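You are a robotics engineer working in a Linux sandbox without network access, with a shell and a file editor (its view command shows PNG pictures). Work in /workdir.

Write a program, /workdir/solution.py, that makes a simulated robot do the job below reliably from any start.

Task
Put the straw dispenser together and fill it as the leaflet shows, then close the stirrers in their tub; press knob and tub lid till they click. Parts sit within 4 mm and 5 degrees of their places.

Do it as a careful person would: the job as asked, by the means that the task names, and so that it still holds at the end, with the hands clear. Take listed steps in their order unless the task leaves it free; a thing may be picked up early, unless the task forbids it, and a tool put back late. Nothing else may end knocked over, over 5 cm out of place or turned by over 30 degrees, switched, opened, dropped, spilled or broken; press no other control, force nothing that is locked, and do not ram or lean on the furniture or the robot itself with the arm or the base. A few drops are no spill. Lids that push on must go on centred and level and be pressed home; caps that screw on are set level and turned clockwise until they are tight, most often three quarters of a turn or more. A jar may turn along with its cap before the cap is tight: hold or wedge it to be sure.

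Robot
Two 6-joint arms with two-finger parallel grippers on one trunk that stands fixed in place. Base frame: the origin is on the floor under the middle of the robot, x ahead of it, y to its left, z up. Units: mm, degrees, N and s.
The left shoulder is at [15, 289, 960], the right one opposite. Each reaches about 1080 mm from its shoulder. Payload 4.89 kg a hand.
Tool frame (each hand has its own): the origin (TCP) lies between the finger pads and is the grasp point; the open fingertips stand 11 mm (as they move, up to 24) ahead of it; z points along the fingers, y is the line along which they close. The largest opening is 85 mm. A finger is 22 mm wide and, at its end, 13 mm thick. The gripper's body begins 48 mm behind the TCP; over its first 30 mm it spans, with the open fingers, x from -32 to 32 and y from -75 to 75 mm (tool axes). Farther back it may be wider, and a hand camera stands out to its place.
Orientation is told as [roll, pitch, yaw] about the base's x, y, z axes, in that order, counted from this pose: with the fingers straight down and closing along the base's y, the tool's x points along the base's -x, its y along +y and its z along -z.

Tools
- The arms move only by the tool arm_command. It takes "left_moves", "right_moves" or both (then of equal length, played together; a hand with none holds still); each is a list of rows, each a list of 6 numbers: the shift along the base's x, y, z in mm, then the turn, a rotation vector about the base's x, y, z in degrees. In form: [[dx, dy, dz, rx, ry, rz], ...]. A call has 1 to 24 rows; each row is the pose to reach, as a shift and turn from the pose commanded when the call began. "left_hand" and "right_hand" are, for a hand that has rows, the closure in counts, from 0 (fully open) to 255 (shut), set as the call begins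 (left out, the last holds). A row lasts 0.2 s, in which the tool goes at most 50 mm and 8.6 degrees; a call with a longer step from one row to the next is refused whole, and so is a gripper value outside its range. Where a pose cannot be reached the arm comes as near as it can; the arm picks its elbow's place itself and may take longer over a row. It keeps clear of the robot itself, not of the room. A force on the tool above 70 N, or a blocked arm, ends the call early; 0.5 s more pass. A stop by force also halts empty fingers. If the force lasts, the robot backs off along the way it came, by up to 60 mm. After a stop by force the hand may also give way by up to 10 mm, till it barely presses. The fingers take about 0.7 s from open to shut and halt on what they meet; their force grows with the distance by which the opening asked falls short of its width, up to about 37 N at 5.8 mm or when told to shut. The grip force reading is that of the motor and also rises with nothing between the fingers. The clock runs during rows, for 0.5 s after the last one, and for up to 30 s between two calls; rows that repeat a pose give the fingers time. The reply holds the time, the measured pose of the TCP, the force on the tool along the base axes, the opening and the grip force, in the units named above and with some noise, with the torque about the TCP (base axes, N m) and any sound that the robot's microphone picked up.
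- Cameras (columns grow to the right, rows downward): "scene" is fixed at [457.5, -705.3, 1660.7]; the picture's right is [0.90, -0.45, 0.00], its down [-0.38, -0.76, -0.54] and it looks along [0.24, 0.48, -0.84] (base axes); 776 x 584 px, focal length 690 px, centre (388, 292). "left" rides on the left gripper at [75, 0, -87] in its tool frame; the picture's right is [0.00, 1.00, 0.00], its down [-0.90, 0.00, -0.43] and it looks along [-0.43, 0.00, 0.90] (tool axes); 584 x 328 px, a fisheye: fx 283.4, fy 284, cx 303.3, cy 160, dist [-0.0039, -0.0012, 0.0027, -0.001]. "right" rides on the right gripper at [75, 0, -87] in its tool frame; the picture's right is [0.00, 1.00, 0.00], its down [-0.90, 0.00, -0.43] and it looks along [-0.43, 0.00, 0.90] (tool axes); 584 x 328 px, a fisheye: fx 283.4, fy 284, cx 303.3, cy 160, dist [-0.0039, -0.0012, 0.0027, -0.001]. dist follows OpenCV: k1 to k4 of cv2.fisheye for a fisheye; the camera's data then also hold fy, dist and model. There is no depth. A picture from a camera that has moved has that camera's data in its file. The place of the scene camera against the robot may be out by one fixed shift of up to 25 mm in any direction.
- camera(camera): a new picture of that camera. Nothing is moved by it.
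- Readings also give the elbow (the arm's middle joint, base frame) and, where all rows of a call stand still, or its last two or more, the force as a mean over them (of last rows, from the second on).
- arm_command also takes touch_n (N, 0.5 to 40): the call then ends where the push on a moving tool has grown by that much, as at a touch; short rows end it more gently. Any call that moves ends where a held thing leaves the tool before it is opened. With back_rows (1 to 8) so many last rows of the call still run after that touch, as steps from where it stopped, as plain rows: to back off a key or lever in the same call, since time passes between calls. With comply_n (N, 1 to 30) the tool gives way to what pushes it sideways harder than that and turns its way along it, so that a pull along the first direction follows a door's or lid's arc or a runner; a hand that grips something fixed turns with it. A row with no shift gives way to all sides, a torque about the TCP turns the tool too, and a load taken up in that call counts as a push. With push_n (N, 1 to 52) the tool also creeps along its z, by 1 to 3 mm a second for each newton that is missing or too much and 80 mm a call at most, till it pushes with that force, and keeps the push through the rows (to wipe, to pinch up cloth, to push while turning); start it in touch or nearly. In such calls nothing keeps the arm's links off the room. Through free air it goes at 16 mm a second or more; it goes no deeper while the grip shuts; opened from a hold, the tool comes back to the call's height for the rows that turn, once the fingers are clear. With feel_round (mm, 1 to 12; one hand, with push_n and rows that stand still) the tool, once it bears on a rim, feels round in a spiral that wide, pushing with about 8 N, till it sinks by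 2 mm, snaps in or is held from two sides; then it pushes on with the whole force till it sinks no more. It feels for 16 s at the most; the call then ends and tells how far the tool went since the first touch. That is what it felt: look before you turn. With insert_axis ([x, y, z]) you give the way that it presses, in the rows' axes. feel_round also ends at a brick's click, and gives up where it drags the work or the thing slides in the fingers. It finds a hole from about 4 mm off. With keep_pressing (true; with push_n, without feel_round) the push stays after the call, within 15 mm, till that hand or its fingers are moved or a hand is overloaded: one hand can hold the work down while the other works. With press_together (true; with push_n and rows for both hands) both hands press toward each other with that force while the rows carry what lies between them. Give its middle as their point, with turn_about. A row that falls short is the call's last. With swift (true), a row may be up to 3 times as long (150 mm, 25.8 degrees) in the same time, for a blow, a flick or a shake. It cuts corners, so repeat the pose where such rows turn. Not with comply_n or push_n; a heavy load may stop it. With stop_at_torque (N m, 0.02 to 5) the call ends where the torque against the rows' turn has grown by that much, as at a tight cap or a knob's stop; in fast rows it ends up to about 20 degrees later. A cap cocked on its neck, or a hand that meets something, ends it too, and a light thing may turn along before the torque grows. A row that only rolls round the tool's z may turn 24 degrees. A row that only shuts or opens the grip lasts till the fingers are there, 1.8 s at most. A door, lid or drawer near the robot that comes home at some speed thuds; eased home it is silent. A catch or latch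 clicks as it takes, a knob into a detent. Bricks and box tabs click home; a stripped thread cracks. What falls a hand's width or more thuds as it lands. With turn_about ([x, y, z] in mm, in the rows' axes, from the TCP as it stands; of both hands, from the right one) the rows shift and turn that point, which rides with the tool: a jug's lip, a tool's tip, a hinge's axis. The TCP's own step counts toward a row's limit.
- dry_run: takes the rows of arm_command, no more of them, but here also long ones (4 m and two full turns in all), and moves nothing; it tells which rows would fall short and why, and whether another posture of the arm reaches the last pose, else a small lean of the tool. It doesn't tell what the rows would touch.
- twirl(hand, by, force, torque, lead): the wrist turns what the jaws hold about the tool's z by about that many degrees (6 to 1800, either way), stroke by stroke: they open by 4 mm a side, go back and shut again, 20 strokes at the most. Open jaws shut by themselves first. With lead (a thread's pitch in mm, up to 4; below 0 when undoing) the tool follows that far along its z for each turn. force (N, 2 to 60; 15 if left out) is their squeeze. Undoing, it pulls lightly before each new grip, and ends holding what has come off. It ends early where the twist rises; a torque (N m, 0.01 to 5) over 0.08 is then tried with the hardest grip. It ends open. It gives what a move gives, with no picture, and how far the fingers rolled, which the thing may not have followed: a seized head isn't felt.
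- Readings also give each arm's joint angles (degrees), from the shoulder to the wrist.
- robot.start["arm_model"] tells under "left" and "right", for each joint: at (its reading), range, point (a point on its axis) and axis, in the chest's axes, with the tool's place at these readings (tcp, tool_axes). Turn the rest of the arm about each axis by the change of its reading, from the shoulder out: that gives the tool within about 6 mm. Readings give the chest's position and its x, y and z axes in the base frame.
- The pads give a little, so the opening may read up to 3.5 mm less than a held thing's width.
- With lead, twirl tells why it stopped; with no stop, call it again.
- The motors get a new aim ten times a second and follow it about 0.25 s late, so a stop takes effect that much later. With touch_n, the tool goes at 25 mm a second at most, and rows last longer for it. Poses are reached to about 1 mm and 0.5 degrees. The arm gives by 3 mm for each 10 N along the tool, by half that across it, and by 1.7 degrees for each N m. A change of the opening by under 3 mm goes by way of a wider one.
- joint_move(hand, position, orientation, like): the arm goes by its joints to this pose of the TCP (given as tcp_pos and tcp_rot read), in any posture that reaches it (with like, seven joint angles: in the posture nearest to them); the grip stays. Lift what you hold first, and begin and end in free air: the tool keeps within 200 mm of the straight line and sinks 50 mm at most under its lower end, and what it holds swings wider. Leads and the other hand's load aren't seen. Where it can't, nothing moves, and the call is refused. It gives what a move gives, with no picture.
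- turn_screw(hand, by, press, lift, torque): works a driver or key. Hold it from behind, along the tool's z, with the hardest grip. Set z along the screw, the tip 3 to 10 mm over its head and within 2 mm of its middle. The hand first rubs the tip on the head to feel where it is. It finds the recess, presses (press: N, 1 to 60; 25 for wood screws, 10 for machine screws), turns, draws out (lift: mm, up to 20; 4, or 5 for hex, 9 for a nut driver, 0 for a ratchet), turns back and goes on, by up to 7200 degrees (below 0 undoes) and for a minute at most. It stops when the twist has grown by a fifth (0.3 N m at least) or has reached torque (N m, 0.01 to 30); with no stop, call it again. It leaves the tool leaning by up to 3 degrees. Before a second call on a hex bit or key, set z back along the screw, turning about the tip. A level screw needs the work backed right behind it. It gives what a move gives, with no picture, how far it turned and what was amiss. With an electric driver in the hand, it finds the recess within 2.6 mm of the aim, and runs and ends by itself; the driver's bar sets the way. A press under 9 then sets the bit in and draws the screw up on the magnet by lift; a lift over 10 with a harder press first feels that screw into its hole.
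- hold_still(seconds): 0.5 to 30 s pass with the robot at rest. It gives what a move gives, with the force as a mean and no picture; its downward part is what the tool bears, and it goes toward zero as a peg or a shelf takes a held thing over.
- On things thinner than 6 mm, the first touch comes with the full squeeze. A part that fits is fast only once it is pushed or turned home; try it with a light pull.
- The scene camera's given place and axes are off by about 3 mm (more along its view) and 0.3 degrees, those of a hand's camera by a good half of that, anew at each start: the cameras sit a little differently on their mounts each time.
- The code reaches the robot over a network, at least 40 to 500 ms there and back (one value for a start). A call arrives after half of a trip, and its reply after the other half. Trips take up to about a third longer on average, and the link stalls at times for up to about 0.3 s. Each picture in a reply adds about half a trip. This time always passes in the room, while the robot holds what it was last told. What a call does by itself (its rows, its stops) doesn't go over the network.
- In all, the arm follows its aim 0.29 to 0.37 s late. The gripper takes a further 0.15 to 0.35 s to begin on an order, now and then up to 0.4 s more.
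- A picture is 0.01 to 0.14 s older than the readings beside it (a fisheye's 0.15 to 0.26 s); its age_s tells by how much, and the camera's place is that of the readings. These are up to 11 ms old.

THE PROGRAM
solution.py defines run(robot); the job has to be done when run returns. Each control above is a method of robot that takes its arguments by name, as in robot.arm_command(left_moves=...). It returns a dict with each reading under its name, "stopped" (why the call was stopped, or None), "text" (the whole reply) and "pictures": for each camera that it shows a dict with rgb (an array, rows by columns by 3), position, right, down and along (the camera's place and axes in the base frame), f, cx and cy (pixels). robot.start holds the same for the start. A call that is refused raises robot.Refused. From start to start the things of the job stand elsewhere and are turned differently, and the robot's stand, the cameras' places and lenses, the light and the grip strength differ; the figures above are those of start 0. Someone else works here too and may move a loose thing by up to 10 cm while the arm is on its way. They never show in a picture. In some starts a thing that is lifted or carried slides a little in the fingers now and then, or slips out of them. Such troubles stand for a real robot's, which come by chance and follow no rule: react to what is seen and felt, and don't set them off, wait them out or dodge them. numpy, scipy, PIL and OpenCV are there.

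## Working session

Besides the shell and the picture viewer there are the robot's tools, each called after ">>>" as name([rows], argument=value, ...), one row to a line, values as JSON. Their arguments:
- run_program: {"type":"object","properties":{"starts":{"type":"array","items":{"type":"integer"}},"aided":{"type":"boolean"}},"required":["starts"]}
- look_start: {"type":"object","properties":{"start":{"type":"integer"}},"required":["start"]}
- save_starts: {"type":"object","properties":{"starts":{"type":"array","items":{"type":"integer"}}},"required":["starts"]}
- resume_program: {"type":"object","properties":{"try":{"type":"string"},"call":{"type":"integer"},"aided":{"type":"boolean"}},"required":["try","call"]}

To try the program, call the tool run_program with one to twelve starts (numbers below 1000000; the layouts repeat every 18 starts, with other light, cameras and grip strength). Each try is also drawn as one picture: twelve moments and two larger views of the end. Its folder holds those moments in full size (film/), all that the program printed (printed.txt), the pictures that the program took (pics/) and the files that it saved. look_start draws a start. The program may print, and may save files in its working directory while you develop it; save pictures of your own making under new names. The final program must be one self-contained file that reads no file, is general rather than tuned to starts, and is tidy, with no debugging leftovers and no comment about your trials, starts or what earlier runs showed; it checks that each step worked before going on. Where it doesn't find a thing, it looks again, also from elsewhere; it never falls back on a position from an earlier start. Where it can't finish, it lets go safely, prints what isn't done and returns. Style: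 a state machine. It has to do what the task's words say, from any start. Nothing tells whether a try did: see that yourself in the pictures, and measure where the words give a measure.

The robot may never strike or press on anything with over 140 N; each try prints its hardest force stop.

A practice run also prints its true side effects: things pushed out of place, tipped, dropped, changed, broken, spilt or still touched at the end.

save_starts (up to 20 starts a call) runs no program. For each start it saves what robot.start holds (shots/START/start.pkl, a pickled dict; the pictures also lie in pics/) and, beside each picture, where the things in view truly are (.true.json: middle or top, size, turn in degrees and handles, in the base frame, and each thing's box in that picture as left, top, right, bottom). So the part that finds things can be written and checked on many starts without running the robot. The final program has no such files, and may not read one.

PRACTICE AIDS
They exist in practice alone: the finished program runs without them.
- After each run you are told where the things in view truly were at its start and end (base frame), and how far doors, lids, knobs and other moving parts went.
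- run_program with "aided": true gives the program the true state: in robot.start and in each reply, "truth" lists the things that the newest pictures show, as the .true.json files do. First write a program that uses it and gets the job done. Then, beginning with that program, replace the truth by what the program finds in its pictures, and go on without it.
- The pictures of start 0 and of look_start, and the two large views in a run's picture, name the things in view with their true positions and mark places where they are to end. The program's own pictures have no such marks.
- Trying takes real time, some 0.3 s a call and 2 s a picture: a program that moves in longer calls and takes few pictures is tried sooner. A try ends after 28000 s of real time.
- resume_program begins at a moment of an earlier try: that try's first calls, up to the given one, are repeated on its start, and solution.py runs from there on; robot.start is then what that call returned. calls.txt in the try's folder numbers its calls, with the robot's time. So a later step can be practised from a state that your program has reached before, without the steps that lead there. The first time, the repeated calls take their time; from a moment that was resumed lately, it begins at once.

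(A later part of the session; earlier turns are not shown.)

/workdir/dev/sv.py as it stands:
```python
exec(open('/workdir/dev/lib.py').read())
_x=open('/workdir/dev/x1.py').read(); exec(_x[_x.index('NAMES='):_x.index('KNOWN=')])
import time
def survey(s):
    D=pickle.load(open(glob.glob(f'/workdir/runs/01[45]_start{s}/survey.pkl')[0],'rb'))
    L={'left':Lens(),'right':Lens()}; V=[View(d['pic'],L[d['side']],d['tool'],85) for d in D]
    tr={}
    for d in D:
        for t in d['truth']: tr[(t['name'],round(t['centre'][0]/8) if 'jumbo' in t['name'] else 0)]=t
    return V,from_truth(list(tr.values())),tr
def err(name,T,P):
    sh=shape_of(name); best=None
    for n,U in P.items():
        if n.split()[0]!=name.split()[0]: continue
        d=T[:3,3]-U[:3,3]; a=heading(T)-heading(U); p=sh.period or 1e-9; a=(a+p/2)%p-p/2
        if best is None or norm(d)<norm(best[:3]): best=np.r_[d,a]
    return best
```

```bash
cd /workdir && cat src/70_job.py
```

```text
# ---------------------------------------------------------------- the job, as a state machine

LOOKOUTS = {"right": [(520, -130, 0), (720, -130, 0), (800, -380, 20), (740, -380, 0), (520, -380, 0)],
            "left": [(520, 30, 0), (720, 30, 0), (800, 280, 20), (740, 280, 0), (520, 280, 0)]}
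BENCH = (430, 1020, -680, 560)
BOARDS = ["board 1", "board 2"]
STRAWS = [name for name in ORDER if name.startswith("straw")]
KITS = [[STRAWS, ["roller"], ["knob"], ["trough"]], [["cover"], ["tub"], ["bundle"], ["lid"], ["window"]]]
CASE_PLAY = (1, 1, 0, 0, 0, 0.3)
CAMERA_PLAY = (1, 1, 1, 0.1, 0.1, 0.1)
NUDGES = [(0, 0), (1, 0), (0, 1), (0, -1), (-1, 0)]
PATIENCE = 16               # troubles with one part before giving up
SURVEYS = 6                 # and looks over the whole table for it


def around(T, reach, further=0):
    return T[0, 3] - reach, T[0, 3] + reach + further, T[1, 3] - reach, T[1, 3] + reach


class Astray(Trouble):
    """A thing is not where it was thought to be."""


class Job:
    """Each state does one step, checks it and returns the next state. Trouble leads to recover."""

    def __init__(self, robot):
        self.cell = Cell(robot)
        self.todo = list(ORDER)
        self.arm = self.cell.arms["right"]
        self.plan = None
        self.station = None         # where the case is being moved to
        self.views = []             # close pictures of the part in turn
        self.watched = False        # whether the other hand stands by with its camera
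        self.way_out = []           # poses that lead the hand back into free air
        self.surveyed = False       # whether the table is believed to be as last seen
        self.calibrated = set()
        self.troubles = collections.Counter()
        self.catches = collections.Counter()
        self.surveys = collections.Counter()
        self.away = 1               # along the case, away from the end of a long part that caught last

    def run(self):
        state = self.survey
        while state:
            try:
                state = state()
            except Trouble as trouble:
                print(f"{self.name}, {state.__name__}: {trouble}")
                self.surveyed &= not isinstance(trouble, Astray)
                self.troubles[self.name] += 1
                state = self.recover if self.troubles[self.name] < PATIENCE else self.give_up

    @property
    def name(self):
        return self.todo[0] if self.todo else "end"

    @property
    def part(self):
        return part_of(self.name)

    @property
    def shape(self):
        return self.cell.shape(self.name)

    @property
    def base(self):
        """The frame in which the seat of the part in turn is given."""
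        return self.station if self.name == "case" else self.cell.poses["case"]

    def aim(self, back=0.0):
        """The tool pose that has the held part at its seat (back=0) or at its entry (back=1)."""
        a, b = self.part.nudge * np.array(NUDGES[self.catches[self.name] % len(NUDGES)])
        nudge = shift(0, b, a) if self.part.entry[0] else shift(self.away * a, min(b, 1), 0)
        return self.base @ shift(*back * self.part.entry) @ nudge @ self.part.seat @ self.arm.grasp

    def holding(self):
        part = self.part
        return max(part.width - 4.5, part.width - part.squeeze + 1, 1) < self.arm.opening < part.width + 2.5

    # ------------------------------------------------------------ finding

    def note(self, names, views, region, before, yaws=None):
        """Find things that look alike: in their region, or else anywhere on the bench and perhaps toppled."""
        cell, names, best = self.cell, [name for name in names if name not in self.cell.fitted], []
        hints = [before[name] for name in names if name in before]
        for where in (region, BENCH) if names else ():
            shape = cell.shape(names[0])
            fits = find(shape, views, where, cell.blockers(*names), len(names) + 3, yaws, hints, where is BENCH)[:len(names)]
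            if len(fits) == len(names) and (not best or fits[-1].share > best[-1].share + 0.05):
                best = fits
            if best and best[-1].share > (0.7 if shape.radius < 150 else 0.45):
                break
        if names and not (best and best[-1].share > 0.4):
            raise Astray(f"the {names[0].split()[0]} is not to be seen")
        cell.poses.update(zip(names, sorted((fit.pose for fit in best), key=lambda T: T[0, 3])))

    def survey(self):
        """Look over the whole table, from other places each time, and closer where a part was last seen."""
        cell, views, aside = self.cell, [], 35 * self.surveys[self.name] % 90
        self.surveys[self.name] += 1
        if self.surveys[self.name] > SURVEYS:
            return self.give_up
        for side, lookouts in LOOKOUTS.items():
            arm = cell.arms[side]
            cell.park(cell.other(arm))
            for x, y, tilt in lookouts:
                cell.travel(arm, shift(x - aside, y + aside, 1080) @ turn(y=-tilt) @ DOWN, 85)
                views.append(arm.look())
        if self.name in cell.poses:
            spot = np.r_[cell.poses[self.name][:2, 3], TABLE]
            views += [cell.view(self.arm, spot + offset, 0, 240) for offset in ((-50, -40, 0), (50, 0, 0), (-30, 60, 0))]
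        before, cell.poses = cell.poses, {}
        try:
            self.note(BOARDS, views, BENCH, before)
            cell.poses.update(zip(BOARDS, sorted((cell.poses[name] for name in BOARDS), key=lambda T: T[1, 3])))
            middle = (cell.poses[BOARDS[0]] + cell.poses[BOARDS[1]]) / 2
            self.note(["case"], views, around(middle, 230), before)
            self.note(["leaflet"], views, around(shift(x=290) @ middle, 170), before, range(-10, 11))
            for board, kit in zip(BOARDS, KITS):
                for names in kit:
                    self.note(names, views, around(cell.poses[board], 230, 60), before)
        finally:
            cell.poses = before | cell.poses
        self.surveyed = True
        return self.arrange

    def confirm(self, name, views, fit, hiders=()):
        """Take over a fit at a thing's known place, unless it is poor or a place near by agrees better with the views."""
        cell, shape = self.cell, self.cell.shape(name)
        for other in find(shape, views, around(fit.pose, 125), cell.blockers(name) + list(hiders), 2)[:1]:
            if other.share > max(fit.share + 0.1, 0.5) and gap_between(other.pose, fit.pose, shape) > 6:
                cell.poses[name] = other.pose
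                raise Astray(f"the {name} has moved")
        if fit.share < 0.4:
            raise Astray(f"the {name} is not where it was")
        cell.poses[name] = fit.pose

    def gauge(self, arm):
        """Measure the case from close by, and with it how this hand's camera sits on its mount."""
        cell, shape, case = self.cell, self.cell.shape("case"), self.cell.poses["case"]
        views = [cell.view(arm, place(case, np.array([x, 0, 70.0])), heading(case) + yaw, 130)
                 for x, yaw in ((-90, 90), (40, 90), (-30, 0))]
        self.confirm("case", views, refine(shape, case, views, shape.play, cell.blockers("case"), ROUGH))
        cell.poses["case"] = refine(shape, cell.poses["case"], views, shape.play, cell.blockers("case"),
                                    calibrate=arm.side not in self.calibrated).pose
        self.calibrated.add(arm.side)

    def case_views(self, view, hiders=()):
        """Measure the case in the hand's own view and in the other hand's, and make both agree about it."""
        cell, shape = self.cell, self.cell.shape("case")
        views = [view] + ([cell.other(self.arm).look()] if self.watched else [])
        blockers = cell.blockers("case") + list(hiders)
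        self.confirm("case", views, refine(shape, cell.poses["case"], views, CASE_PLAY, blockers, ROUGH), hiders)
        case = cell.poses["case"]
        fits = [refine(shape, case, [view], CAMERA_PLAY, blockers, pivot=inv(case) @ view.frame) for view in views]
        return [view.displaced(case @ inv(fit.pose)) for view, fit in zip(views, fits)]

    # ------------------------------------------------------------ one part after the other

    def arrange(self):
        """Move the case first if a hand could not get at every seat."""
        self.todo = [name for name in self.todo if name != "case"]
        self.station = best_station(self.cell, self.todo) if "cover" in self.todo else None
        if self.station is not None:
            self.todo.insert(0, "case")
        return self.choose

    def choose(self):
        if not self.todo:
            return self.finish
        self.plan = plan(self.cell, self.name, self.base, self.cell.fitted if self.name == "case" else ())
        if self.plan.side is None:
            raise Astray("no hand can take it to its seat")
        self.arm = self.cell.arms[self.plan.side]
        for arm in (self.cell.other(self.arm), self.arm):
            if arm.side not in self.calibrated:
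                self.gauge(arm)
                return self.choose
        return self.locate

    def locate(self):
        cell, T = self.cell, self.cell.poses[self.name]
        top = place(T, self.shape.middle * (1 if self.shape.toppled(T) else np.array([1, 1, 1.7])))
        self.views = [cell.view(self.arm, top, heading(T) + 90, 110, aside) for aside in (-30, 30)]
        self.confirm(self.name, self.views, refine_either_way(self.shape, T, self.views, cell.blockers(self.name), ROUGH))
        side = self.arm.side
        self.choose()
        return self.pick if self.arm.side == side else self.locate

    def pick(self):
        cell, arm, part, T, hold = self.cell, self.arm, self.part, self.plan.pose, self.plan.hold
        cell.travel(arm, T @ hold @ APPROACH, self.plan.opening)
        view, blockers, play = arm.look(), cell.blockers(self.name), self.shape.play_at(T)
        if refine(self.shape, T, [view], play / 4, blockers).share < 0.35:
            raise Astray("it is not where it was")
        T = refine(self.shape, T, self.views + [view], play, blockers).pose
        arm.settle(T @ hold @ APPROACH)
        self.way_out = [arm.aim]
        if arm.feel(T @ hold, 6) > 2:
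            raise Astray("the fingers met something on the way down")
        arm.grip(part.width - part.squeeze)
        if not self.holding():
            raise Astray(f"the fingers closed to {arm.opening:.1f} mm")
        off = (inv(T @ hold) @ arm.tool)[:3, 3]
        arm.load, arm.grasp = self.name, hold @ shift(off[0], 0, off[2])
        del cell.poses[self.name]
        self.way_out = []
        arm.follow([raised(arm.aim, 18 if self.name == "case" else 35)], 8)
        return self.carry

    def carry(self):
        if apart(self.arm.aim, self.aim(back=1))[0] > 10:
            self.cell.park(self.cell.other(self.arm))
            self.watched = False
            self.cell.travel(self.arm, self.aim(back=1))
        if not self.holding():
            raise Astray("it has left the fingers")
        return self.insert if self.name == "case" else self.align

    def align(self):
        """Measure the case, and how the part sits in the fingers."""
        cell, arm = self.cell, self.arm
        view = arm.look()
        self.watched = self.watched or cell.stand_by(arm, view, [self.aim(back=0.5), self.aim()])
        views = self.case_views(view, moved(arm.held, self.shape.solids))
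        fit = track(self.shape, arm.held, views, GRIP_PLAY, GRIP_LEEWAY, cell.blockers(), arm.grasp)
        if fit.share < 0.3:
            raise Trouble("it is not to be seen in the fingers")
        pitch = step_between(arm.held, fit.pose)[3:] @ self.base[:3, 1]
        self.away = np.sign(pitch) if abs(pitch) > 1.5 else self.away
        arm.grasp = inv(fit.pose) @ arm.tool
        if max(apart(arm.grasp, self.plan.hold)) > 5:
            cost, drop = seating(self.part, arm.side, arm.grasp, self.base, cell.solids() + ROOM)
            if cost == np.inf:
                return self.put_back
            self.plan = self.plan._replace(drop=drop)
        arm.settle(self.aim(back=1))
        return self.thread if self.name == "roller" else self.insert

    def thread(self):
        """The roller barely fits between the window's guides: dip one end in and feel for its guide first."""
        arm = self.arm
        self.way_out = [self.aim(back=1)]
        start, end = (self.base @ shift(x, 0, 126.3) @ turn(y=2.5) @ arm.grasp for x in (-2, 3))
        arm.follow([raised(start, 14), start], 4)
        touched_at = 3 - arm.feel(end, 2.5, 0.5)
        arm.grasp = shift(np.clip(touched_at, -1.5, 2) - 0.2) @ arm.grasp
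        arm.follow([self.base @ shift(z=119) @ turn(y=1) @ arm.grasp], 2.5, rest=0)
        return self.insert

    def insert(self):
        cell, arm, part = self.cell, self.arm, self.part
        self.way_out, clicks = [self.aim(back=1)], cell.clicks
        beyond = 0 if self.plan.drop or self.name in STRAWS else 2 + 0.35 * part.push
        goal = raised(self.aim(back=-beyond / norm(part.entry)), self.plan.drop)
        short = arm.feel(goal, part.push) - beyond
        if not self.holding():
            raise Astray("it has left the fingers")
        if short > 3 or part.clicks and cell.clicks == clicks:
            self.catches[self.name] += 1
            raise Trouble(f"it caught {short:.1f} mm short of its seat" if short > 3 else "it did not click")
        return self.release

    def release(self):
        arm = self.arm
        self.let_go(self.part.width + self.part.loosen)
        if self.name == "trough":
            front = -self.base[:3, 1]
            way = 11 + (self.base @ self.part.seat @ arm.grasp - arm.tool)[:3, 3] @ front
            arm.feel(shift(*way * front) @ arm.aim, 2.5, 1)
            arm.follow([shift(*-4 * front) @ arm.aim], 5)
        self.withdraw()
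        return self.check

    def let_go(self, opening):
        arm = self.arm
        if arm.force[2] > 4:
            arm.follow([arm.tool @ shift(z=-0.5)], 5)
        arm.grip(opening)
        self.cell.poses[arm.load], arm.load, self.way_out = arm.held, None, [arm.aim @ APPROACH]

    def withdraw(self):
        self.arm.follow([self.arm.aim @ APPROACH], 10, rest=2)
        self.way_out = []

    def check(self):
        """See that the part lies at its place; if it is seen elsewhere, it is taken up again."""
        cell, arm, name, part = self.cell, self.arm, self.name, self.part
        if name == "case":
            cell.poses[name] = shift(*cell.poses[name][:2, 3], TABLE) @ turn(z=heading(cell.poses[name]))
            self.todo.pop(0)
            self.gauge(arm)
            return self.choose
        views = self.case_views(arm.look())
        rest, freedom = cell.poses["case"] @ part.rest, self.shape.play > 0
        for yaw in (None, 90, 0):
            if yaw is not None:
                views.append(cell.view(arm, place(rest, self.shape.middle * [1, 1, 2]), heading(rest) + yaw, 150))
            fit = track(self.shape, rest, views, 0.3 * part.slack * freedom, part.slack * freedom, cell.blockers(name))
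            seated = np.all(np.abs(step_between(np.eye(4), inv(rest) @ fit.pose)) < part.slack)
            log("check", name, fmt(inv(rest) @ fit.pose), round(fit.share, 2))
            if seated and fit.share > 0.3:
                break
        if not part.clicks and not (seated and fit.share > 0.3):
            cell.poses[name] = fit.pose
            raise Trouble("it does not lie at its place") if fit.share > 0.45 else Astray("it is not to be seen at its place")
        del cell.poses[name]
        cell.fitted[self.todo.pop(0)] = part.rest
        return self.choose

    # ------------------------------------------------------------ trouble and the end

    def back_out(self):
        """Bring the hand back into free air, open unless it holds the part."""
        arm = self.arm
        if arm.load and not self.holding():
            self.cell.poses[arm.load], arm.load, self.surveyed = self.plan.pose, None, False
        if self.way_out:
            if not arm.load:
                arm.grip(max(self.plan.opening, arm.opening))
            way, self.way_out = self.way_out, []
            arm.follow(way, 8, rest=2)

    def recover(self):
        cell, arm = self.cell, self.arm
        self.back_out()
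        if not arm.load:
            return self.choose if self.surveyed or not self.todo else self.survey
        if self.troubles[self.name] % 5 == 0:
            return self.put_back
        if not self.surveyed and arm.load != "case":
            self.watched = False
            self.gauge(cell.other(arm))
            cell.park(cell.other(arm))
            self.surveyed = True
        return self.carry

    def put_back(self):
        """Set the load down where it was taken up, to take it anew."""
        cell, arm = self.cell, self.arm
        T = self.plan.pose @ arm.grasp
        cell.park(cell.other(arm))
        self.watched = False
        cell.travel(arm, raised(T, 18 if arm.load == "case" else 35))
        self.way_out = [arm.aim]
        arm.feel(raised(T, -4), 4)
        self.let_go(self.plan.opening)
        self.withdraw()
        cell.poses[self.name] = self.plan.pose
        return self.choose if self.surveyed else self.survey

    def put_down(self):
        """Lower the load on to whatever is under it."""
        self.arm.feel(raised(self.arm.aim, TABLE - self.arm.aim[2, 3]), 4)
        self.let_go(self.part.opening)
        self.withdraw()

    def clear_table(self):
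        for arm in (self.cell.other(self.arm), self.arm):
            self.cell.park(arm)

    def finish(self):
        self.clear_table()
        print("The dispenser is put together and filled, and the stirrer tub is closed.")

    def give_up(self):
        for step in (self.back_out, self.put_back, self.put_down, self.clear_table):
            try:
                if self.arm.load or step in (self.back_out, self.clear_table):
                    step()
            except Trouble as trouble:
                print(f"{step.__name__}: {trouble}")
        print("Not done:", ", ".join(self.todo) or "parking the arms")


def run(robot):
    Job(robot).run()
```

```bash
cd /workdir && cat dev/trace.py dev/lib.py dev/build.sh dev/sum.sh dev/tr.sh dev/ed.py dev/t4.py; cat dev/mockall.sh
```

```text
# ---- development tracing (not part of the final program)
import pickle, os, sys, time, traceback
np.set_printoptions(precision=1, suppress=True, linewidth=200)
LOG=open('trace.txt','w',buffering=1)
def log(*a): print(*a,file=LOG)
def fmt(T):
    e=Rotation.from_matrix(T[:3,:3]).as_euler('xyz',degrees=True); return '[%.1f %.1f %.1f|%.1f %.1f %.1f]'%(*T[:3,3],*e)
KNOWN=('tcp_pos','tcp_rot','ft_force','wrist_torque','opening:','finger_force','joint angles','elbow','chest','joints allow','mean','truth')
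TRUE={'case':'case','trough':'trough','roller':'grooved','knob':'knob','window':'window','straw':'jumbo','cover':'cover','tub':'stirrer tub','bundle':'bundle','lid':'tub lid'}
class Spy:
    def __init__(s,robot): s.robot=robot; s.start=robot.start; s.n=0; s.Refused=robot.Refused; s.job=None; s.shots={}; s.last={}
    def __getattr__(s,name):
        def f(**k):
            s.n+=1; r=getattr(s.robot,name)(**k); j=s.job; cell=j.cell
            if name=='camera':
                a=cell.arms[k['camera']]; p=dict(r['pictures'][k['camera']]); png=cv2.imencode('.png',p.pop('rgb'))[1]
                s.shots[s.n]=dict(pic=p,png=png,side=a.side,tool=a.tool,opening=a.opening,truth=r.get('truth'),mount=a.lens.mount.copy(),white=a.lens.white,poses=dict(cell.poses),fitted=dict(cell.fitted),grasp=a.grasp,load=a.load,name=j.name,state=s.state)
                o=''; a=j.arm
                for t in r.get('truth') or []:
                    c=np.array(t['centre'])
                    if TRUE.get(j.name.split()[0],'#') in t['name'] and 'board' not in t['name']:
                        if a.load and norm(c-a.tool[:3,3])<120: o+=f" T-inhand {place(inv(a.held),c)} yaw {t['yaw']-heading(a.held):.0f} tilt {t['tilt']}"
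                        elif s.state=='check' and 'case' in cell.poses and norm(c-cell.poses['case'][:3,3])<260: o+=f" T-case {place(inv(cell.poses['case']),c)} yaw {t['yaw']-heading(cell.poses['case']):.0f} tilt {t['tilt']}"
                        elif j.name in cell.poses and norm(c-cell.poses[j.name][:3,3])<150 and 'jumbo' not in t['name']: o+=f" T-lying {place(inv(cell.poses[j.name]),c)} yaw {t['yaw']-heading(cell.poses[j.name]):.0f} tilt {t['tilt']}"
                    if 'jumbo' not in t['name']:
                        if t['name'] in s.last and norm(c-s.last[t['name']])>6 and TRUE.get(j.name.split()[0],'#') not in t['name']: o+=f" MOVED {t['name']} {c-s.last[t['name']]}"
                        s.last[t['name']]=c
                log(f"  {s.n} pic {k['camera']}",o)
            else:
                h='left' if 'left_moves' in k else 'right' if 'right_moves' in k else k.get('hand',j.arm.side)
                ex=[l[:90] for l in r['text'].split('\n') if l and not any(w in l for w in KNOWN) and not l.startswith('t:')]
                old=cell.readings; cell.readings=r; a=cell.arms[h]; C=cell.poses.get('case',np.eye(4))
                if ex or 'touch_n' in k or s.state not in('survey','locate','choose'):
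                    log(f"  {s.n} t{r['t']:.0f} {h[0]}{len(k.get(h+'_moves',[]))}{'T' if 'touch_n' in k else ''}",fmt(inv(C)@a.held) if a.load else fmt(inv(C)@a.tool@DOWN),f"F{C[:3,:3].T@np.array(r[h+'_ft_force'])} M{(C[:3,:3].T@np.array(r[h+'_wrist_torque'])*100).round().astype(int)} o{r[h+'_opening']} g{r[h+'_finger_force']}",*ex)
                cell.readings=old
            return r
        return f
_SH={id(v.outline):k for k,v in SHAPES.items()}
def _traced(fn):
    def g(shape,guess,views,*a,**k):
        f=fn(shape,guess,views,*a,**k); who=sys._getframe(1).f_code.co_name
        if who not in('find','refine_either_way','g','<listcomp>') and not (who=='case_views' and len(views)==1 and 'pivot' in k and max(np.abs(step_between(guess,f.pose)[:3]))<1.5): log(f'    {fn.__name__}@{who} {_SH.get(id(shape.outline))} x{len(views)} d{fmt(inv(guess)@f.pose)} share {f.share:.2f} merit {f.merit:.0f}')
        return f
    return g
refine=_traced(refine); refine_either_way=_traced(refine_either_way)
_find=find
def find(shape,views,*a,**k):
    F=_find(shape,views,*a,**k)
    if sys._getframe(1).f_code.co_name!='confirm' or shape.outline is not case_outline: log(f'    find {_SH.get(id(shape.outline))}',*[f'{fmt(f.pose)}{f.share:.2f}' for f in F[:4 if shape.outline is straw_outline else 2]])
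    return F
def _state(name):
    fn=getattr(Job,name)
    def g(self):
        spy=self.cell.robot; outer=sys._getframe(1).f_code.co_name=='run'
        if outer:
            spy.state=name; log(f'== {name} {self.name} n{spy.n} t{self.cell.readings["t"]:.0f} cpu{time.process_time():.0f}')
            if name in('choose','recover','carry'):
                self.cell.robot=None; pickle.dump((spy.n,name,{k:v for k,v in vars(self).items() if k not in('cell','arm','views','plan')},self.plan and tuple(self.plan),self.arm.side,self.cell.poses,self.cell.fitted,{s:(a.aim,a.load,a.grasp,vars(a.lens),a.open_view and {k:v for k,v in vars(a.open_view).items() if k not in('image','lens','free')}|{'free':cv2.imencode('.png',a.open_view.free.astype(np.uint8))[1]}) for s,a in self.cell.arms.items()}),open(f'state_{spy.n}.pkl','wb')); self.cell.robot=spy
        g0=self.arm.grasp
        try: r=fn(self)
        except Trouble as t: log('!! TROUBLE',t); raise
        if name=='align': log('    slid',fmt(inv(self.arm.grasp)@g0),'watched',self.watched,'obs',fmt(inv(self.cell.poses['case'])@self.cell.other(self.arm).tool@DOWN))
        if name=='choose' and self.plan: log('    plan',self.plan.side,round(self.plan.cost),fmt(self.plan.hold@DOWN),self.plan.drop)
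        return r
    g.__name__=name; setattr(Job,name,g)
for _n in 'survey arrange choose locate pick carry align insert release check recover finish give_up'.split()+[n for n in('press','thread','put_back','seek','inspect') if hasattr(Job,n)]: _state(_n)
def run(robot):
    spy=Spy(robot); job=Job(spy); spy.job=job; spy.state=''
    try:
        if robot.start['t']>0:
            n,name,D,pl,side,job.cell.poses,job.cell.fitted,A=pickle.load(open(open('/workdir/dev/resume.txt').read().strip(),'rb'))
            spy.n=n; vars(job).update(D); job.plan=pl and Plan(*pl); job.arm=job.cell.arms[side]
            for s,a in job.cell.arms.items(): a.aim,a.load,a.grasp,L,W=A[s]; vars(a.lens).update(L); a.open_view=View.__new__(View); vars(a.open_view).update(W,lens=a.lens,free=cv2.imdecode(W['free'],0).astype(np.float32))
            first=[getattr(job,name)]; survey=job.survey
            def start():
                job.survey=survey; return first[0]
            job.survey=start
        job.run()
    except Exception: log(traceback.format_exc()); raise
    finally: pickle.dump(spy.shots,open('shots.pkl','wb'))
import glob,pickle,json,sys,os
exec(''.join(open(f).read() for f in sorted(glob.glob('/workdir/src/*.py'))))
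np.set_printoptions(precision=2,suppress=True,linewidth=170)
CAM=shift(75,0,-87); CAM[:3,:3]=np.array([[0,1,0],[-0.903,0,-0.4297],[-0.4297,0,0.903]]).T
def oldview(f,lens,opening=85):
    P=pickle.load(open(f+'.pkl','rb'))['pic']; G=shift(*P['position']); G[:3,:3]=np.c_[P['right'],P['down'],P['along']]
    return View(P,lens,G@inv(CAM),opening)
def draw(view,items,scale=1.5,blockers=()):
    im=np.clip(view.image[...,::-1]*0.8,0,1)**0.7*255; im=im*(0.75+0.25*view.free[...,None]); im[...,0]+=20*(1-view.free)
    im=cv2.resize(np.clip(im,0,255).astype(np.uint8),None,fx=scale,fy=scale,interpolation=cv2.INTER_CUBIC)
    for sh,T in items:
        rows=view.edges(sh,T,blockers)
        if not len(rows): continue
        uv,n,d,s=match_edges(view,rows,1.5)
        for p,dd,ss in zip(uv,d,s): cv2.circle(im,(int(p[0]*scale*8-4),int(p[1]*scale*8-4)),7,(0,255,0) if ss>0 and abs(dd)<0.9 else (0,0,255),-1,cv2.LINE_AA,3)
    return np.ascontiguousarray(im[::-1,::-1])
def grid(ims,cols,out='/workdir/v/a.png'):
    H=max(i.shape[0] for i in ims); W=max(i.shape[1] for i in ims); M=np.zeros((H*(-(-len(ims)//cols)),W*cols,3),np.uint8)
    for k,i in enumerate(ims): M[k//cols*H:k//cols*H+i.shape[0],k%cols*W:k%cols*W+i.shape[1]]=i
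    cv2.imwrite(out,M)
def fmt(T):
    e=Rotation.from_matrix(T[:3,:3]).as_euler('xyz',degrees=True); return '[%.1f %.1f %.1f|%.1f %.1f %.1f]'%(*T[:3,3],*e)
def snapview(f,lens=None):
    D=pickle.load(open(f+'.pkl','rb'))
    if lens is None: lens=Lens(); lens.mount=D['mount']; lens.white=D['white']
    return View(D['pic'],lens,D['tool'],round(D['opening'])),D
def ortho(v,C,o,u,w,ur,vr,s=9,gain=1.3,step=5):
    U,W=np.meshgrid(np.arange(ur[0],ur[1],1/s),np.arange(vr[1],vr[0],-1/s))
    P=place(C,np.array(o,float)+U[...,None]*u+W[...,None]*w)
    im=cv2.remap(v.image,(v.project(P)-.5).astype(np.float32),None,cv2.INTER_CUBIC)[...,::-1]
    im=np.ascontiguousarray((np.clip(im*gain,0,1)**.6*255).astype(np.uint8))
    for b in range(vr[0],vr[1],step):
        y=int((vr[1]-b)*s); cv2.line(im,(0,y),(8,y),(0,0,255)); cv2.putText(im,str(b),(10,y+4),0,.4,(0,0,255))
        for a in range(ur[0],ur[1],step): cv2.circle(im,(int((a-ur[0])*s),y),1,(0,0,255),-1)
    for b in range(ur[0],ur[1],step):
        y=int((b-ur[0])*s); cv2.line(im,(y,0),(y,8),(0,0,255)); cv2.putText(im,str(b),(y-8,20),0,.4,(0,0,255))
    cv2.putText(im,str(place(inv(C),v.frame[:3,3]).round())+str(o),(60,50),0,.5,(255,0,0))
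    return im
from PIL import Image
_S={}
def shots(run):
    if run not in _S: _S[run]=pickle.load(open(f'/workdir/runs/{run}/shots.pkl','rb'))
    return _S[run]
def shot(run,n,lens=None):
    S=shots(run); D=S[n]; pic=dict(D['pic'])
    if 'png' in D: pic['rgb']=cv2.imdecode(D['png'],1)
    else:
        F=[f for f in sorted(glob.glob(f'/workdir/runs/{run}/pics/*.png')) if '/000_' not in f]
        pic['rgb']=np.array(Image.open(F[sorted(S).index(n)]).convert('RGB'))
    if lens is None: lens=Lens(); lens.mount=D['mount']; lens.white=D['white']
    return View(pic,lens,D['tool'],round(D['opening'])),D
def load(f):
    n,name,D,pl,side,poses,fitted,A=pickle.load(open(f,'rb'))
    cell=Cell.__new__(Cell); cell.readings={}; cell.poses=poses; cell.fitted=fitted
    for h in MIRRORS:
        T=A[h][0]; cell.readings.update({h+'_tcp_pos':T[:3,3].tolist(),h+'_tcp_rot':Rotation.from_matrix((T@inv(DOWN))[:3,:3]).as_euler('xyz',degrees=True).tolist(),h+'_opening':part_of(A[h][1]).width if A[h][1] else 85,h+'_joint angles':np.insert(joints_for(h,T),2,0).tolist()})
    cell.arms={h:Arm(cell,h) for h in MIRRORS}
    for h,a in cell.arms.items(): a.aim,a.load,a.grasp=A[h][:3]
    return cell,cell.arms[side]
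def zoom(v,sh,T,s=4,pad=12,bl=(),dots=True):
    uv=v.project(place(T,sh.corners)); lo=np.clip(uv.min(0)-pad,0,None).astype(int); hi=np.minimum(uv.max(0)+pad,[584,328]).astype(int)
    im=draw(v,[(sh,T)] if dots else [],s,bl)[::-1,::-1]
    return im[lo[1]*s:hi[1]*s,lo[0]*s:hi[0]*s][::-1,::-1]
TRUE={'case':'case','trough':'trough','roller':'grooved','knob':'knob','window':'window','straw':'jumbo','cover':'cover','tub':'stirrer tub','bundle':'bundle','lid':'tub lid'}
CENTRE={'roller':(6,0,0),'trough':(0,0,8.5),'window':(0,0,41.5),'cover':(0,0,23),'tub':(0,0,59),'bundle':(0,0,57),'lid':(0,0,6),'knob':(0,0,0),'straw':(0,0,0)}
def truth_near(Ds,name,T):
    k=name.split()[0]; c=place(T,np.array(CENTRE[k],float)); L=[t for D in Ds for t in D['truth'] or [] if TRUE[k] in t['name'] and 'board' not in t['name']]
    return (min((np.array(t['centre']) for t in L),key=lambda p:norm(p-c))-c) if L else np.full(3,np.nan)
def hand(D): return moved(D['tool'],hand_solids(round(D['opening'])))+arm_solids(D['side'],joints_for(D['side'],D['tool']) if joints_for(D['side'],D['tool']) is not None else np.zeros(6))
def fakecell(D):
    cell=Cell.__new__(Cell); cell.poses=dict(D['poses']); cell.fitted=dict(D['fitted']); return cell
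def pairs(run,state):
    S=shots(run); ns=[n for n,d in S.items() if d['state']==state]; k=0
    while k<len(ns)-1:
        a,b=ns[k:k+2]
        if b-a<=4 and S[a]['side']!=S[b]['side']:
            (v,D),(w,E)=shot(run,a),shot(run,b); v.others=hand(E) if b-a==1 else []; w.others=hand(D); cell=fakecell(D); sh=cell.shape('case')
            bl=cell.blockers('case')+(moved(D['tool']@inv(D['grasp']),shape_of(D['name']).solids) if D['load'] else [])
            case=cell.poses['case']=refine(sh,cell.poses['case'],[v,w],CASE_PLAY,bl,ROUGH).pose
            yield a,cell,[u.displaced(case@inv(refine(sh,case,[u],CAMERA_PLAY,bl,pivot=inv(case)@u.frame).pose)) for u in (v,w)],D,E; k+=2
        else: k+=1
RUNS=lambda *p:[os.path.basename(d) for q in p for d in sorted(glob.glob(f'/workdir/runs/{q}*'))]
#!/bin/bash
# build.sh [extra files]: src/* plus extras -> solution.py
cd /workdir; cat src/*.py "$@" > solution.py; python3 -m py_compile solution.py && wc -l solution.py
#!/bin/bash
# sum.sh runs/NNN_*: troubles and timing
for d in "$@"; do echo "--- $d $(grep '^==' $d/trace.txt | tail -1)"; grep -E "^==|TROUBLE|MOVED|Error" $d/trace.txt | awk '/^==/{s=$2" "$3" "$4" "$5;next}{print "   "s": "substr($0,1,150)}'; done
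#!/bin/bash
# tr.sh run from-regex count [width]: trace lines, without plain pictures and case fits
awk -v a="$2" '$0~a{p=1} p{print}' /workdir/runs/$1/trace.txt | grep -vE "pic (left|right) *$|@case_views case x2|^    find" | sed -E 's/stopped in row [0-9]+ \((left|right) hand\): the force on the tool changed.*/TOUCH/; s/ cpu[0-9]+//; s/  +/ /g; s/refine(_either_way)?@//; s/ merit -?[0-9]+//; s/-0\.0/0/g; s/ watched True obs/ obs/' | uniq -f3 | head -$3 | cut -c1-${4:-130}
def edit(p,*pairs):
    p='/workdir/src/'+p; s=open(p).read()
    for a,b in pairs:
        assert s.count(a)==1,(p,a,s.count(a)); s=s.replace(a,b)
    open(p,'w').write(s)
def between(p,a,b,new):
    p='/workdir/src/'+p; s=open(p).read(); i=s.index(a); j=s.index(b,i) if b else len(s); open(p,'w').write(s[:i]+new+s[j:])
exec(open('/workdir/dev/lib.py').read())
for run in RUNS(*sys.argv[1:]):
    for n,cell,V,D,E in pairs(run,'align'):
        name=D['name']; sh=shape_of(name); G=D['tool']@inv(D['grasp']); bl=cell.blockers()
        near=refine(sh,G,V,GRIP_PLAY,bl,pivot=D['grasp']); far=refine(sh,G,V,GRIP_LEEWAY,bl,pivot=D['grasp'],start=scatter(sh,G,V,GRIP_LEEWAY,bl,D['grasp']))
        d=np.abs(place(near.pose,sh.corners)-place(far.pose,sh.corners)).max(); e=[truth_near([D,E],name,f.pose)@cell.poses['case'][:3,:3] for f in (near,far)]
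        print(name.split()[0],run[-2:],n,f'd{d:.1f}',*[f'| {x.round(1)} {f.share:.2f}' for x,f in zip(e,(near,far))])
#!/bin/bash
cd /workdir; export OMP_NUM_THREADS=1 OPENBLAS_NUM_THREADS=1
seq 0 17 | xargs -P 2 -I{} sh -c "python3 dev/mock.py {} $* 2>&1 | uniq -c | tail -6 | cut -c1-150"
```

```bash
cd /workdir && cat dev/mock.py; ls runs/022_start39 runs/022_start38 | head -60
```

```text
# kinematic mock: python3 dev/mock.py START [fault ...]; vision answers come from the mock's world
import sys,os,glob,pickle,time
_start=int(sys.argv[1]); FAULTS=sys.argv[2:]
exec(open('/workdir/dev/sv.py').read())
os.makedirs(f'/tmp/mock{_start}',exist_ok=True); os.chdir(f'/tmp/mock{_start}')
_V,WORLD,_tr=survey(18+_start%18); WORLD={k:v for k,v in WORLD.items()}
WORLD.setdefault('leaflet',shift(1022,-1 if _start%18==1 else -69,740))
_D=pickle.load(open(glob.glob(f'/workdir/runs/01[45]_start{18+_start%18}/survey.pkl')[0],'rb')); _pic=_D[0]['pic']
_S0=pickle.load(open(f'/workdir/shots/{_start%18}/start.pkl','rb'))
_rng=np.random.default_rng(_start); FULL='full' in FAULTS
def _kind(shape): return next(k for k,v in SHAPES.items() if v.outline is shape.outline)
def _same(shape): return [T for n,T in WORLD.items() if n.split()[0]==_kind(shape)]
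def _like(shape,T,guess):
    tw=[T@turn(z=a) for a in np.arange(0,360,shape.period or 2)]
    if _kind(shape)=='bundle': tw+=[U@shift(z=114)@turn(y=180) for U in tw]
    if _kind(shape) in('straw','roller','knob'): tw=[U@turn(x=a) for U in tw for a in range(0,360,5)]
    return min(tw,key=lambda U:apart(U,guess)[1])
_refine,_scatter,_findr=refine,scatter,find; _seen=set()
def _once(key): r=key not in _seen; _seen.add(key); return r or FULL
def refine(shape,guess,views,play,*a,**k):
    if _once((sys._getframe(2).f_code.co_name,sys._getframe(1).f_code.co_name)): _refine(shape,guess,views,play,*a,**{**k,'calibrate':False})
    T=_like(shape,min(_same(shape),key=lambda U:apart(U,guess)[0]),guess); d=apart(T,guess)
    return Fit(T,90,100) if d[0]<(45 if _kind(shape)=='straw' else 12) and d[1]<15 else Fit(guess,10,100)
def scatter(shape,guess,*a,**k):
    if _once('scatter'): _scatter(shape,guess,*a,**k)
    return guess
def evidence(*a): return 0
def find(shape,views,region,blockers=(),keep=4,yaws=None,hints=(),fallen=False):
    if _once(("find",fallen,bool(hints))): _findr(shape,views[:1],region,blockers,1,yaws,hints,fallen)
    c=np.array([region[0]+region[1],region[2]+region[3]])/2
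    return [Fit(T,90,100) for T in sorted(_same(shape),key=lambda T:norm(T[:2,3]-c)) if (fallen or not shape.toppled(T)) and region[0]<T[0,3]<region[1] and region[2]<T[1,3]<region[3] and (not blockers or gap(moved(T,shape.solids),blockers)>-6)]
class Mock:
    class Refused(Exception): pass
    def __init__(s):
        s.T={}; s.o={'left':85,'right':85}; s.held={}; s.t=0; s.lift={}; s.least={}
        for h in MIRRORS: s.T[h]=shift(*_S0[h+'_tcp_pos'])@DOWN
        s.start=s.reply()
    def reply(s,stopped=None,text=''):
        r=dict(t=s.t,stopped=stopped,text=text,pictures={})
        for h,T in s.T.items():
            q=joints_for(h,T); assert q is not None,('unreachable',h,fmt(T))
            r.update({h+'_tcp_pos':T[:3,3].tolist(),h+'_tcp_rot':Rotation.from_matrix((T@inv(DOWN))[:3,:3]).as_euler('xyz',degrees=True).tolist(),h+'_opening':s.o[h],h+'_finger_force':0,h+'_ft_force':[0,0,0],h+'_wrist_torque':[0,0,0],h+'_joint angles':np.insert(q,2,0).tolist()})
        return r
    def camera(s,camera):
        G=s.T[camera]@CAM; r=s.reply(); r['pictures'][camera]=dict(_pic,position=G[:3,3],right=G[:3,0],down=G[:3,1],along=G[:3,2]); return r
    def hold_still(s,seconds): s.t+=seconds; return s.reply()
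    def arm_command(s,touch_n=None,**k):
        h='left' if 'left_moves' in k else 'right'; rows=np.array(k[h+'_moves']); assert 1<=len(rows)<=24
        T0=s.T[h]; prev=T0; s.t+=0.2*len(rows)+0.7; text=''
        if h+'_hand' in k:
            w=(255-k[h+'_hand'])/3
            if h in s.held:
                n=s.held[h][0]
                if w>part_of(n).width:
                    del s.held[h]; C=WORLD['case']
                    if n!='case' and apart(WORLD[n],C@part_of(n).seat)[0]<35: WORLD[n]=C@part_of(n).rest
                    elif n!='case': print('   mock: let go of',n,'at',fmt(WORLD[n]))
            elif w<s.o[h]:
                near=[n for n in WORLD if n.split()[0] in PARTS and w<part_of(n).width and gap(moved(WORLD[n],shape_of(n).solids),[box((-3,-part_of(n).width/2,-5),(3,part_of(n).width/2,fingertip(part_of(n).width)),T0)])<0]
                if near: n=min(near,key=lambda n:n=='case'); s.held[h]=n,inv(T0)@WORLD[n]; s.lift[h]=WORLD[n].copy()
            s.o[h]=part_of(s.held[h][0]).width if h in s.held else w
        for i,row in enumerate(rows):
            T=stepped(T0,row); d=apart(prev,T); assert d[0]<=50.01 and d[1]<=8.61,d; prev=T
            if h in s.held:
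                n,G=s.held[h]; U=T@G
                if touch_n and n!='case':
                    C=WORLD['case']; p=part_of(n); e=unit(p.entry); off=(inv(C)@U)[:3,3]-p.seat[:3,3]; depth=off@e
                    if 'catch:'+n in FAULTS and depth<15 and norm(off)<30: FAULTS.remove('catch:'+n); return s.reply('touch')
                    if depth<0 and norm(off)<30:
                        s.T[h]=shift(*-depth*(C[:3,:3]@e))@T; WORLD[n]=s.T[h]@G
                        return s.reply('touch','heard: snap' if p.clicks and 'mute:'+n not in FAULTS else '')
                if touch_n and n=='case' and U[2,3]<TABLE: s.T[h]=raised(T,TABLE-U[2,3]); WORLD[n]=s.T[h]@G; return s.reply('touch')
                if n=='case':
                    for m in WORLD:
                        if m.split()[0] in PARTS and m!='case' and apart(WORLD[m],WORLD[n]@part_of(m).rest)[0]<1: WORLD[m]=U@part_of(m).rest
                WORLD[n]=U
                f=[f for f in FAULTS if f.startswith('slip:'+n)]
                if f and U[2,3]>s.lift[h][2,3]+50:
                    FAULTS.remove(f[0]); WORLD[n]=shift(8,5,0)@s.lift[h]; del s.held[h]; s.T[h]=T; s.o[h]=0
                    while f[0].endswith(':over') and (lean(WORLD[n])<45 or gap(moved(WORLD[n],shape_of(n).solids),[b for m in WORLD if m!=n and 'board' not in m for b in moved(WORLD[m],shape_of(m).solids)])<3): WORLD[n]=shift(*_rng.normal(size=2)*25)@shift(*s.lift[h][:2,3],0)@shift(-45,20,TABLE+{'tub':29,'bundle':20,'knob':20}[n])@turn(z=_rng.uniform(0,360))@turn(y=-90 if n=='knob' else 90)
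                    return s.reply('the held thing left the tool')
            s.T[h]=T
        for f in [f for f in FAULTS if f.startswith('move:')]:
            _,n,when=f.split(':')
            if s.t>float(when): FAULTS.remove(f); WORLD[n]=shift(-30,12)@WORLD[n]; print('   mock: moved',n)
        return s.reply()
exec(open('/workdir/dev/trace.py').read())
_t=time.time(); run(Mock()); print('start',_start,'cpu',round(time.time()-_t),[l for l in open('trace.txt') if l.startswith('==')][-1].strip(),'unwatched',sum('watched False' in l for l in open('trace.txt')))
runs/022_start38:
calls.txt
film
film.png
pics
printed.txt
shots.pkl
solution.py
state_109.pkl
state_119.pkl
state_129.pkl
state_142.pkl
state_148.pkl
state_149.pkl
state_154.pkl
state_155.pkl
state_159.pkl
state_160.pkl
state_165.pkl
state_166.pkl
state_170.pkl
state_176.pkl
state_186.pkl
state_197.pkl
state_209.pkl
state_22.pkl
state_221.pkl
state_232.pkl
state_243.pkl
state_255.pkl
state_266.pkl
state_278.pkl
state_28.pkl
state_288.pkl
state_299.pkl
state_309.pkl
state_320.pkl
state_332.pkl
state_343.pkl
state_35.pkl
state_354.pkl
state_365.pkl
state_376.pkl
state_45.pkl
state_56.pkl
state_66.pkl
state_81.pkl
state_92.pkl
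trace.txt

runs/022_start39:
calls.txt
film
film.png
pics
printed.txt
shots.pkl
solution.py
state_110.pkl
state_122.pkl
```

```bash
cd /workdir && dev/tr.sh 022_start39 '== pick window' 70 170
```

```text
== pick window n186 t482
 187 t488 l15 [-365.6 158.7 136.6|0.5 0.0 -7.6] F[-0.6 0.1 0.5] M[ 2 -2 2] o26.1 g0.0
 188 pic left T-lying [-0.4 0.3 42.9] yaw -180 tilt 0
 pick window x1 d[0.6 -0.4 0.0|0.0 0.0 0.0] share 0.96
 pick window x3 d[0.1 0.1 0.7|0.3 0.1 0.0] share 0.98
 189 t490 l3 [-365.5 158.0 137.7|0.5 0.0 -7.6] F[-0.5 0.2 0.5] M[ 4 -1 -1] o26.1 g0.1
 190 t492 l3 [-365.4 158.0 137.7|0.5 0.0 -7.6] F[-0.1 -0.5 0.1] M[-2 2 4] o26.1 g0.0
 191 t493 l3 [-365.6 158.0 136.3|0.5 0.0 -7.6] F[ 0.1 0.4 -0.6] M[ 2 3 -1] o26.1 g0.0
 192 t496 l12T [-365.0 159.4 92.2|0.5 0.0 -7.6] F[ 0.4 -0.2 -0.6] M[-2 -6 -3] o26.1 g0.0
 193 t499 l3 [-365.1 159.1 92.2|0.6 -0.4 -7.5] F[-0.1 -0.5 -0.2] M[-6 -1 4] o5.9 g30.5
 194 t501 l6 [-341.5 156.6 42.7|0.7 -0.4 -7.6] F[ 0.4 -0.9 -1.2] M[0 2 1] o5.6 g30.1
== carry window n194 t501
 195 t506 l18 [-2.8 -18.2 131.9|0 -0.1 -0.2] F[-0.2 0. -0.6] M[-2 2 0] o5.6 g30.8
== align window n195 t506
 196 pic left T-inhand [ 0.1 0.1 42.1] yaw 0 tilt 0
 197 t512 r24 [124.7 -74.6 259.8|-0.1 -46.3 155.9] F[0.9 0.9 0.1] M[-1 -1 -3] o84.7 g0.2
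 198 pic right T-inhand [ 0.1 0. 42. ] yaw 0 tilt 0
 track window x2 d[-0.2 0.1 -0.6|0.0 0.5 -0.2] share 0.85
 track window x2 d[0.2 0.0 -0.5|0.0 0.5 -0.2] share 0.85
 199 t517 l3 [-2.2 -17.8 132.4|0.2 0 -0.3] F[-0.2 0.2 -1.4] M[-2 1 -2] o5.6 g30.3
 200 t519 l3 [-0.2 -18.5 132.8|-0.3 -0.1 0.2] F[ 0.5 0.2 -1. ] M[ 0 5 -1] o5.6 g30.0
 201 t520 l3 [0.5 -17.2 133.3|0.2 0.1 0.2] F[-0.4 0.1 -0.7] M[ 3 0 -1] o5.6 g30.1
 slid [-0.5 0.2 0.4|0 0.5 0.2] obs [124.2 -74.7 259.8|-0.1 -46.3 155.5]
== insert window n201 t520
 202 t525 l22T [1.8 -16.5 44.3|0.1 -0.8 -0.1] F[-0.5 -0.1 0.3] M[ 2 5 -2] o5.7 g29.8 TOUCH
!! TROUBLE it caught 3.4 mm short of its seat
== recover window n202 t525
 203 t529 l14 [1.8 -16.9 133.0|0.1 -0.9 -0.1] F[ 0.1 -0.5 -0.4] M[-1 -1 -1] o5.7 g29.9
== carry window n203 t529
 204 pic left T-inhand [12.6 -0. 63.8] yaw 0 tilt 34
 track window x2 d[1.0 -0.2 -0.1|0.0 0.1 0.1] share 0.18
 track window x2 d[-11.1 -0.2 -6.8|0 6.6 0.8] share 0.24
!! TROUBLE it is not to be seen in the fingers
== recover window n205 t529
 206 pic left T-inhand [12.6 -0. 63.8] yaw 0 tilt 34
 track window x2 d[0.6 -0.6 -0.1|0 0.1 -0.1] share 0.17
 track window x2 d[-9.4 -0.1 -8.8|0.0 5.3 0.9] share 0.21
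!! TROUBLE it is not to be seen in the fingers
== recover window n207 t529
 208 pic left T-inhand [12.6 -0. 63.8] yaw 0 tilt 34
 track window x2 d[1.3 -0.2 -0.2|0.0 0 0.3] share 0.16
 track window x2 d[-16.5 -0.1 -7.0|0.0 8.0 1.4] share 0.27
!! TROUBLE it is not to be seen in the fingers
== recover window n209 t529
 210 pic left T-inhand [12.6 -0. 63.8] yaw 0 tilt 34
 track window x2 d[1.0 -0.2 -0.2|0.0 0.0 0.2] share 0.16
 track window x2 d[-16.1 -0.7 -5.9|0 6.6 0.4] share 0.23
!! TROUBLE it is not to be seen in the fingers
== recover window n211 t529
 212 t545 r11 [317.9 -276.0 319.7|-0.2 -0.3 155.3] F[-1.2 0.1 0.3] M[ 0 2 -1] o84.7 g0.1
 213 t550 l18 [-336.8 158.3 42.5|0.5 -1.1 -8.0] F[ 0. 0.1 -1.6] M[1 3 0] o5.7 g30.3
 214 t551 l10T [-336.0 158.6 41.2|0.5 -1.1 -8.0] F[-0.2 0.1 -0.4] M[0 2 2] o5.7 g30.3 TOUCH
 215 t553 l3 [-336.7 159.5 41.1|0.5 -1.1 -8.0] F[-0.6 0.5 -0.4] M[ 2 2 -2] o25.9 g0.0
 216 t556 l7 [-365.0 162.0 171.9|0.5 -1.6 -7.8] F[-0.4 -0.3 -0.4] M[-1 0 2] o25.9 g0.1
== choose window n216 t556
 plan left 18 [-25.0 0.0 83.9|0.0 0 0.0] 0
== locate window n216 t556
 218 pic left T-lying [97.5 1. 42.7] yaw -1 tilt 2
 locate window x2 d[4.5 2.7 0.6|-0.2 0.1 -0.4] share 0.51
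!! TROUBLE the window has moved
== recover window n220 t563
 223 pic right T-lying [-0.3 1.2 42.4] yaw -180 tilt 2
== arrange window n248 t614
 plan left 18 [-25.0 0.0 83.9|0.0 0 0.0] 0
== locate window n248 t614
 250 pic left T-lying [ 0.2 1.6 42.6] yaw -180 tilt 2
 locate window x2 d[0.5 -0.1 -0.2|0 0.0 -0.1] share 0.99
 plan left 18 [-25.0 0.0 83.9|0.0 0 0.0] 0
== pick window n252 t650
 253 t655 l15 [-268.2 152.7 135.5|-0.1 0.0 -8.0] F[-0.1 0.1 -1.4] M[2 0 0] o25.8 g0.1
```

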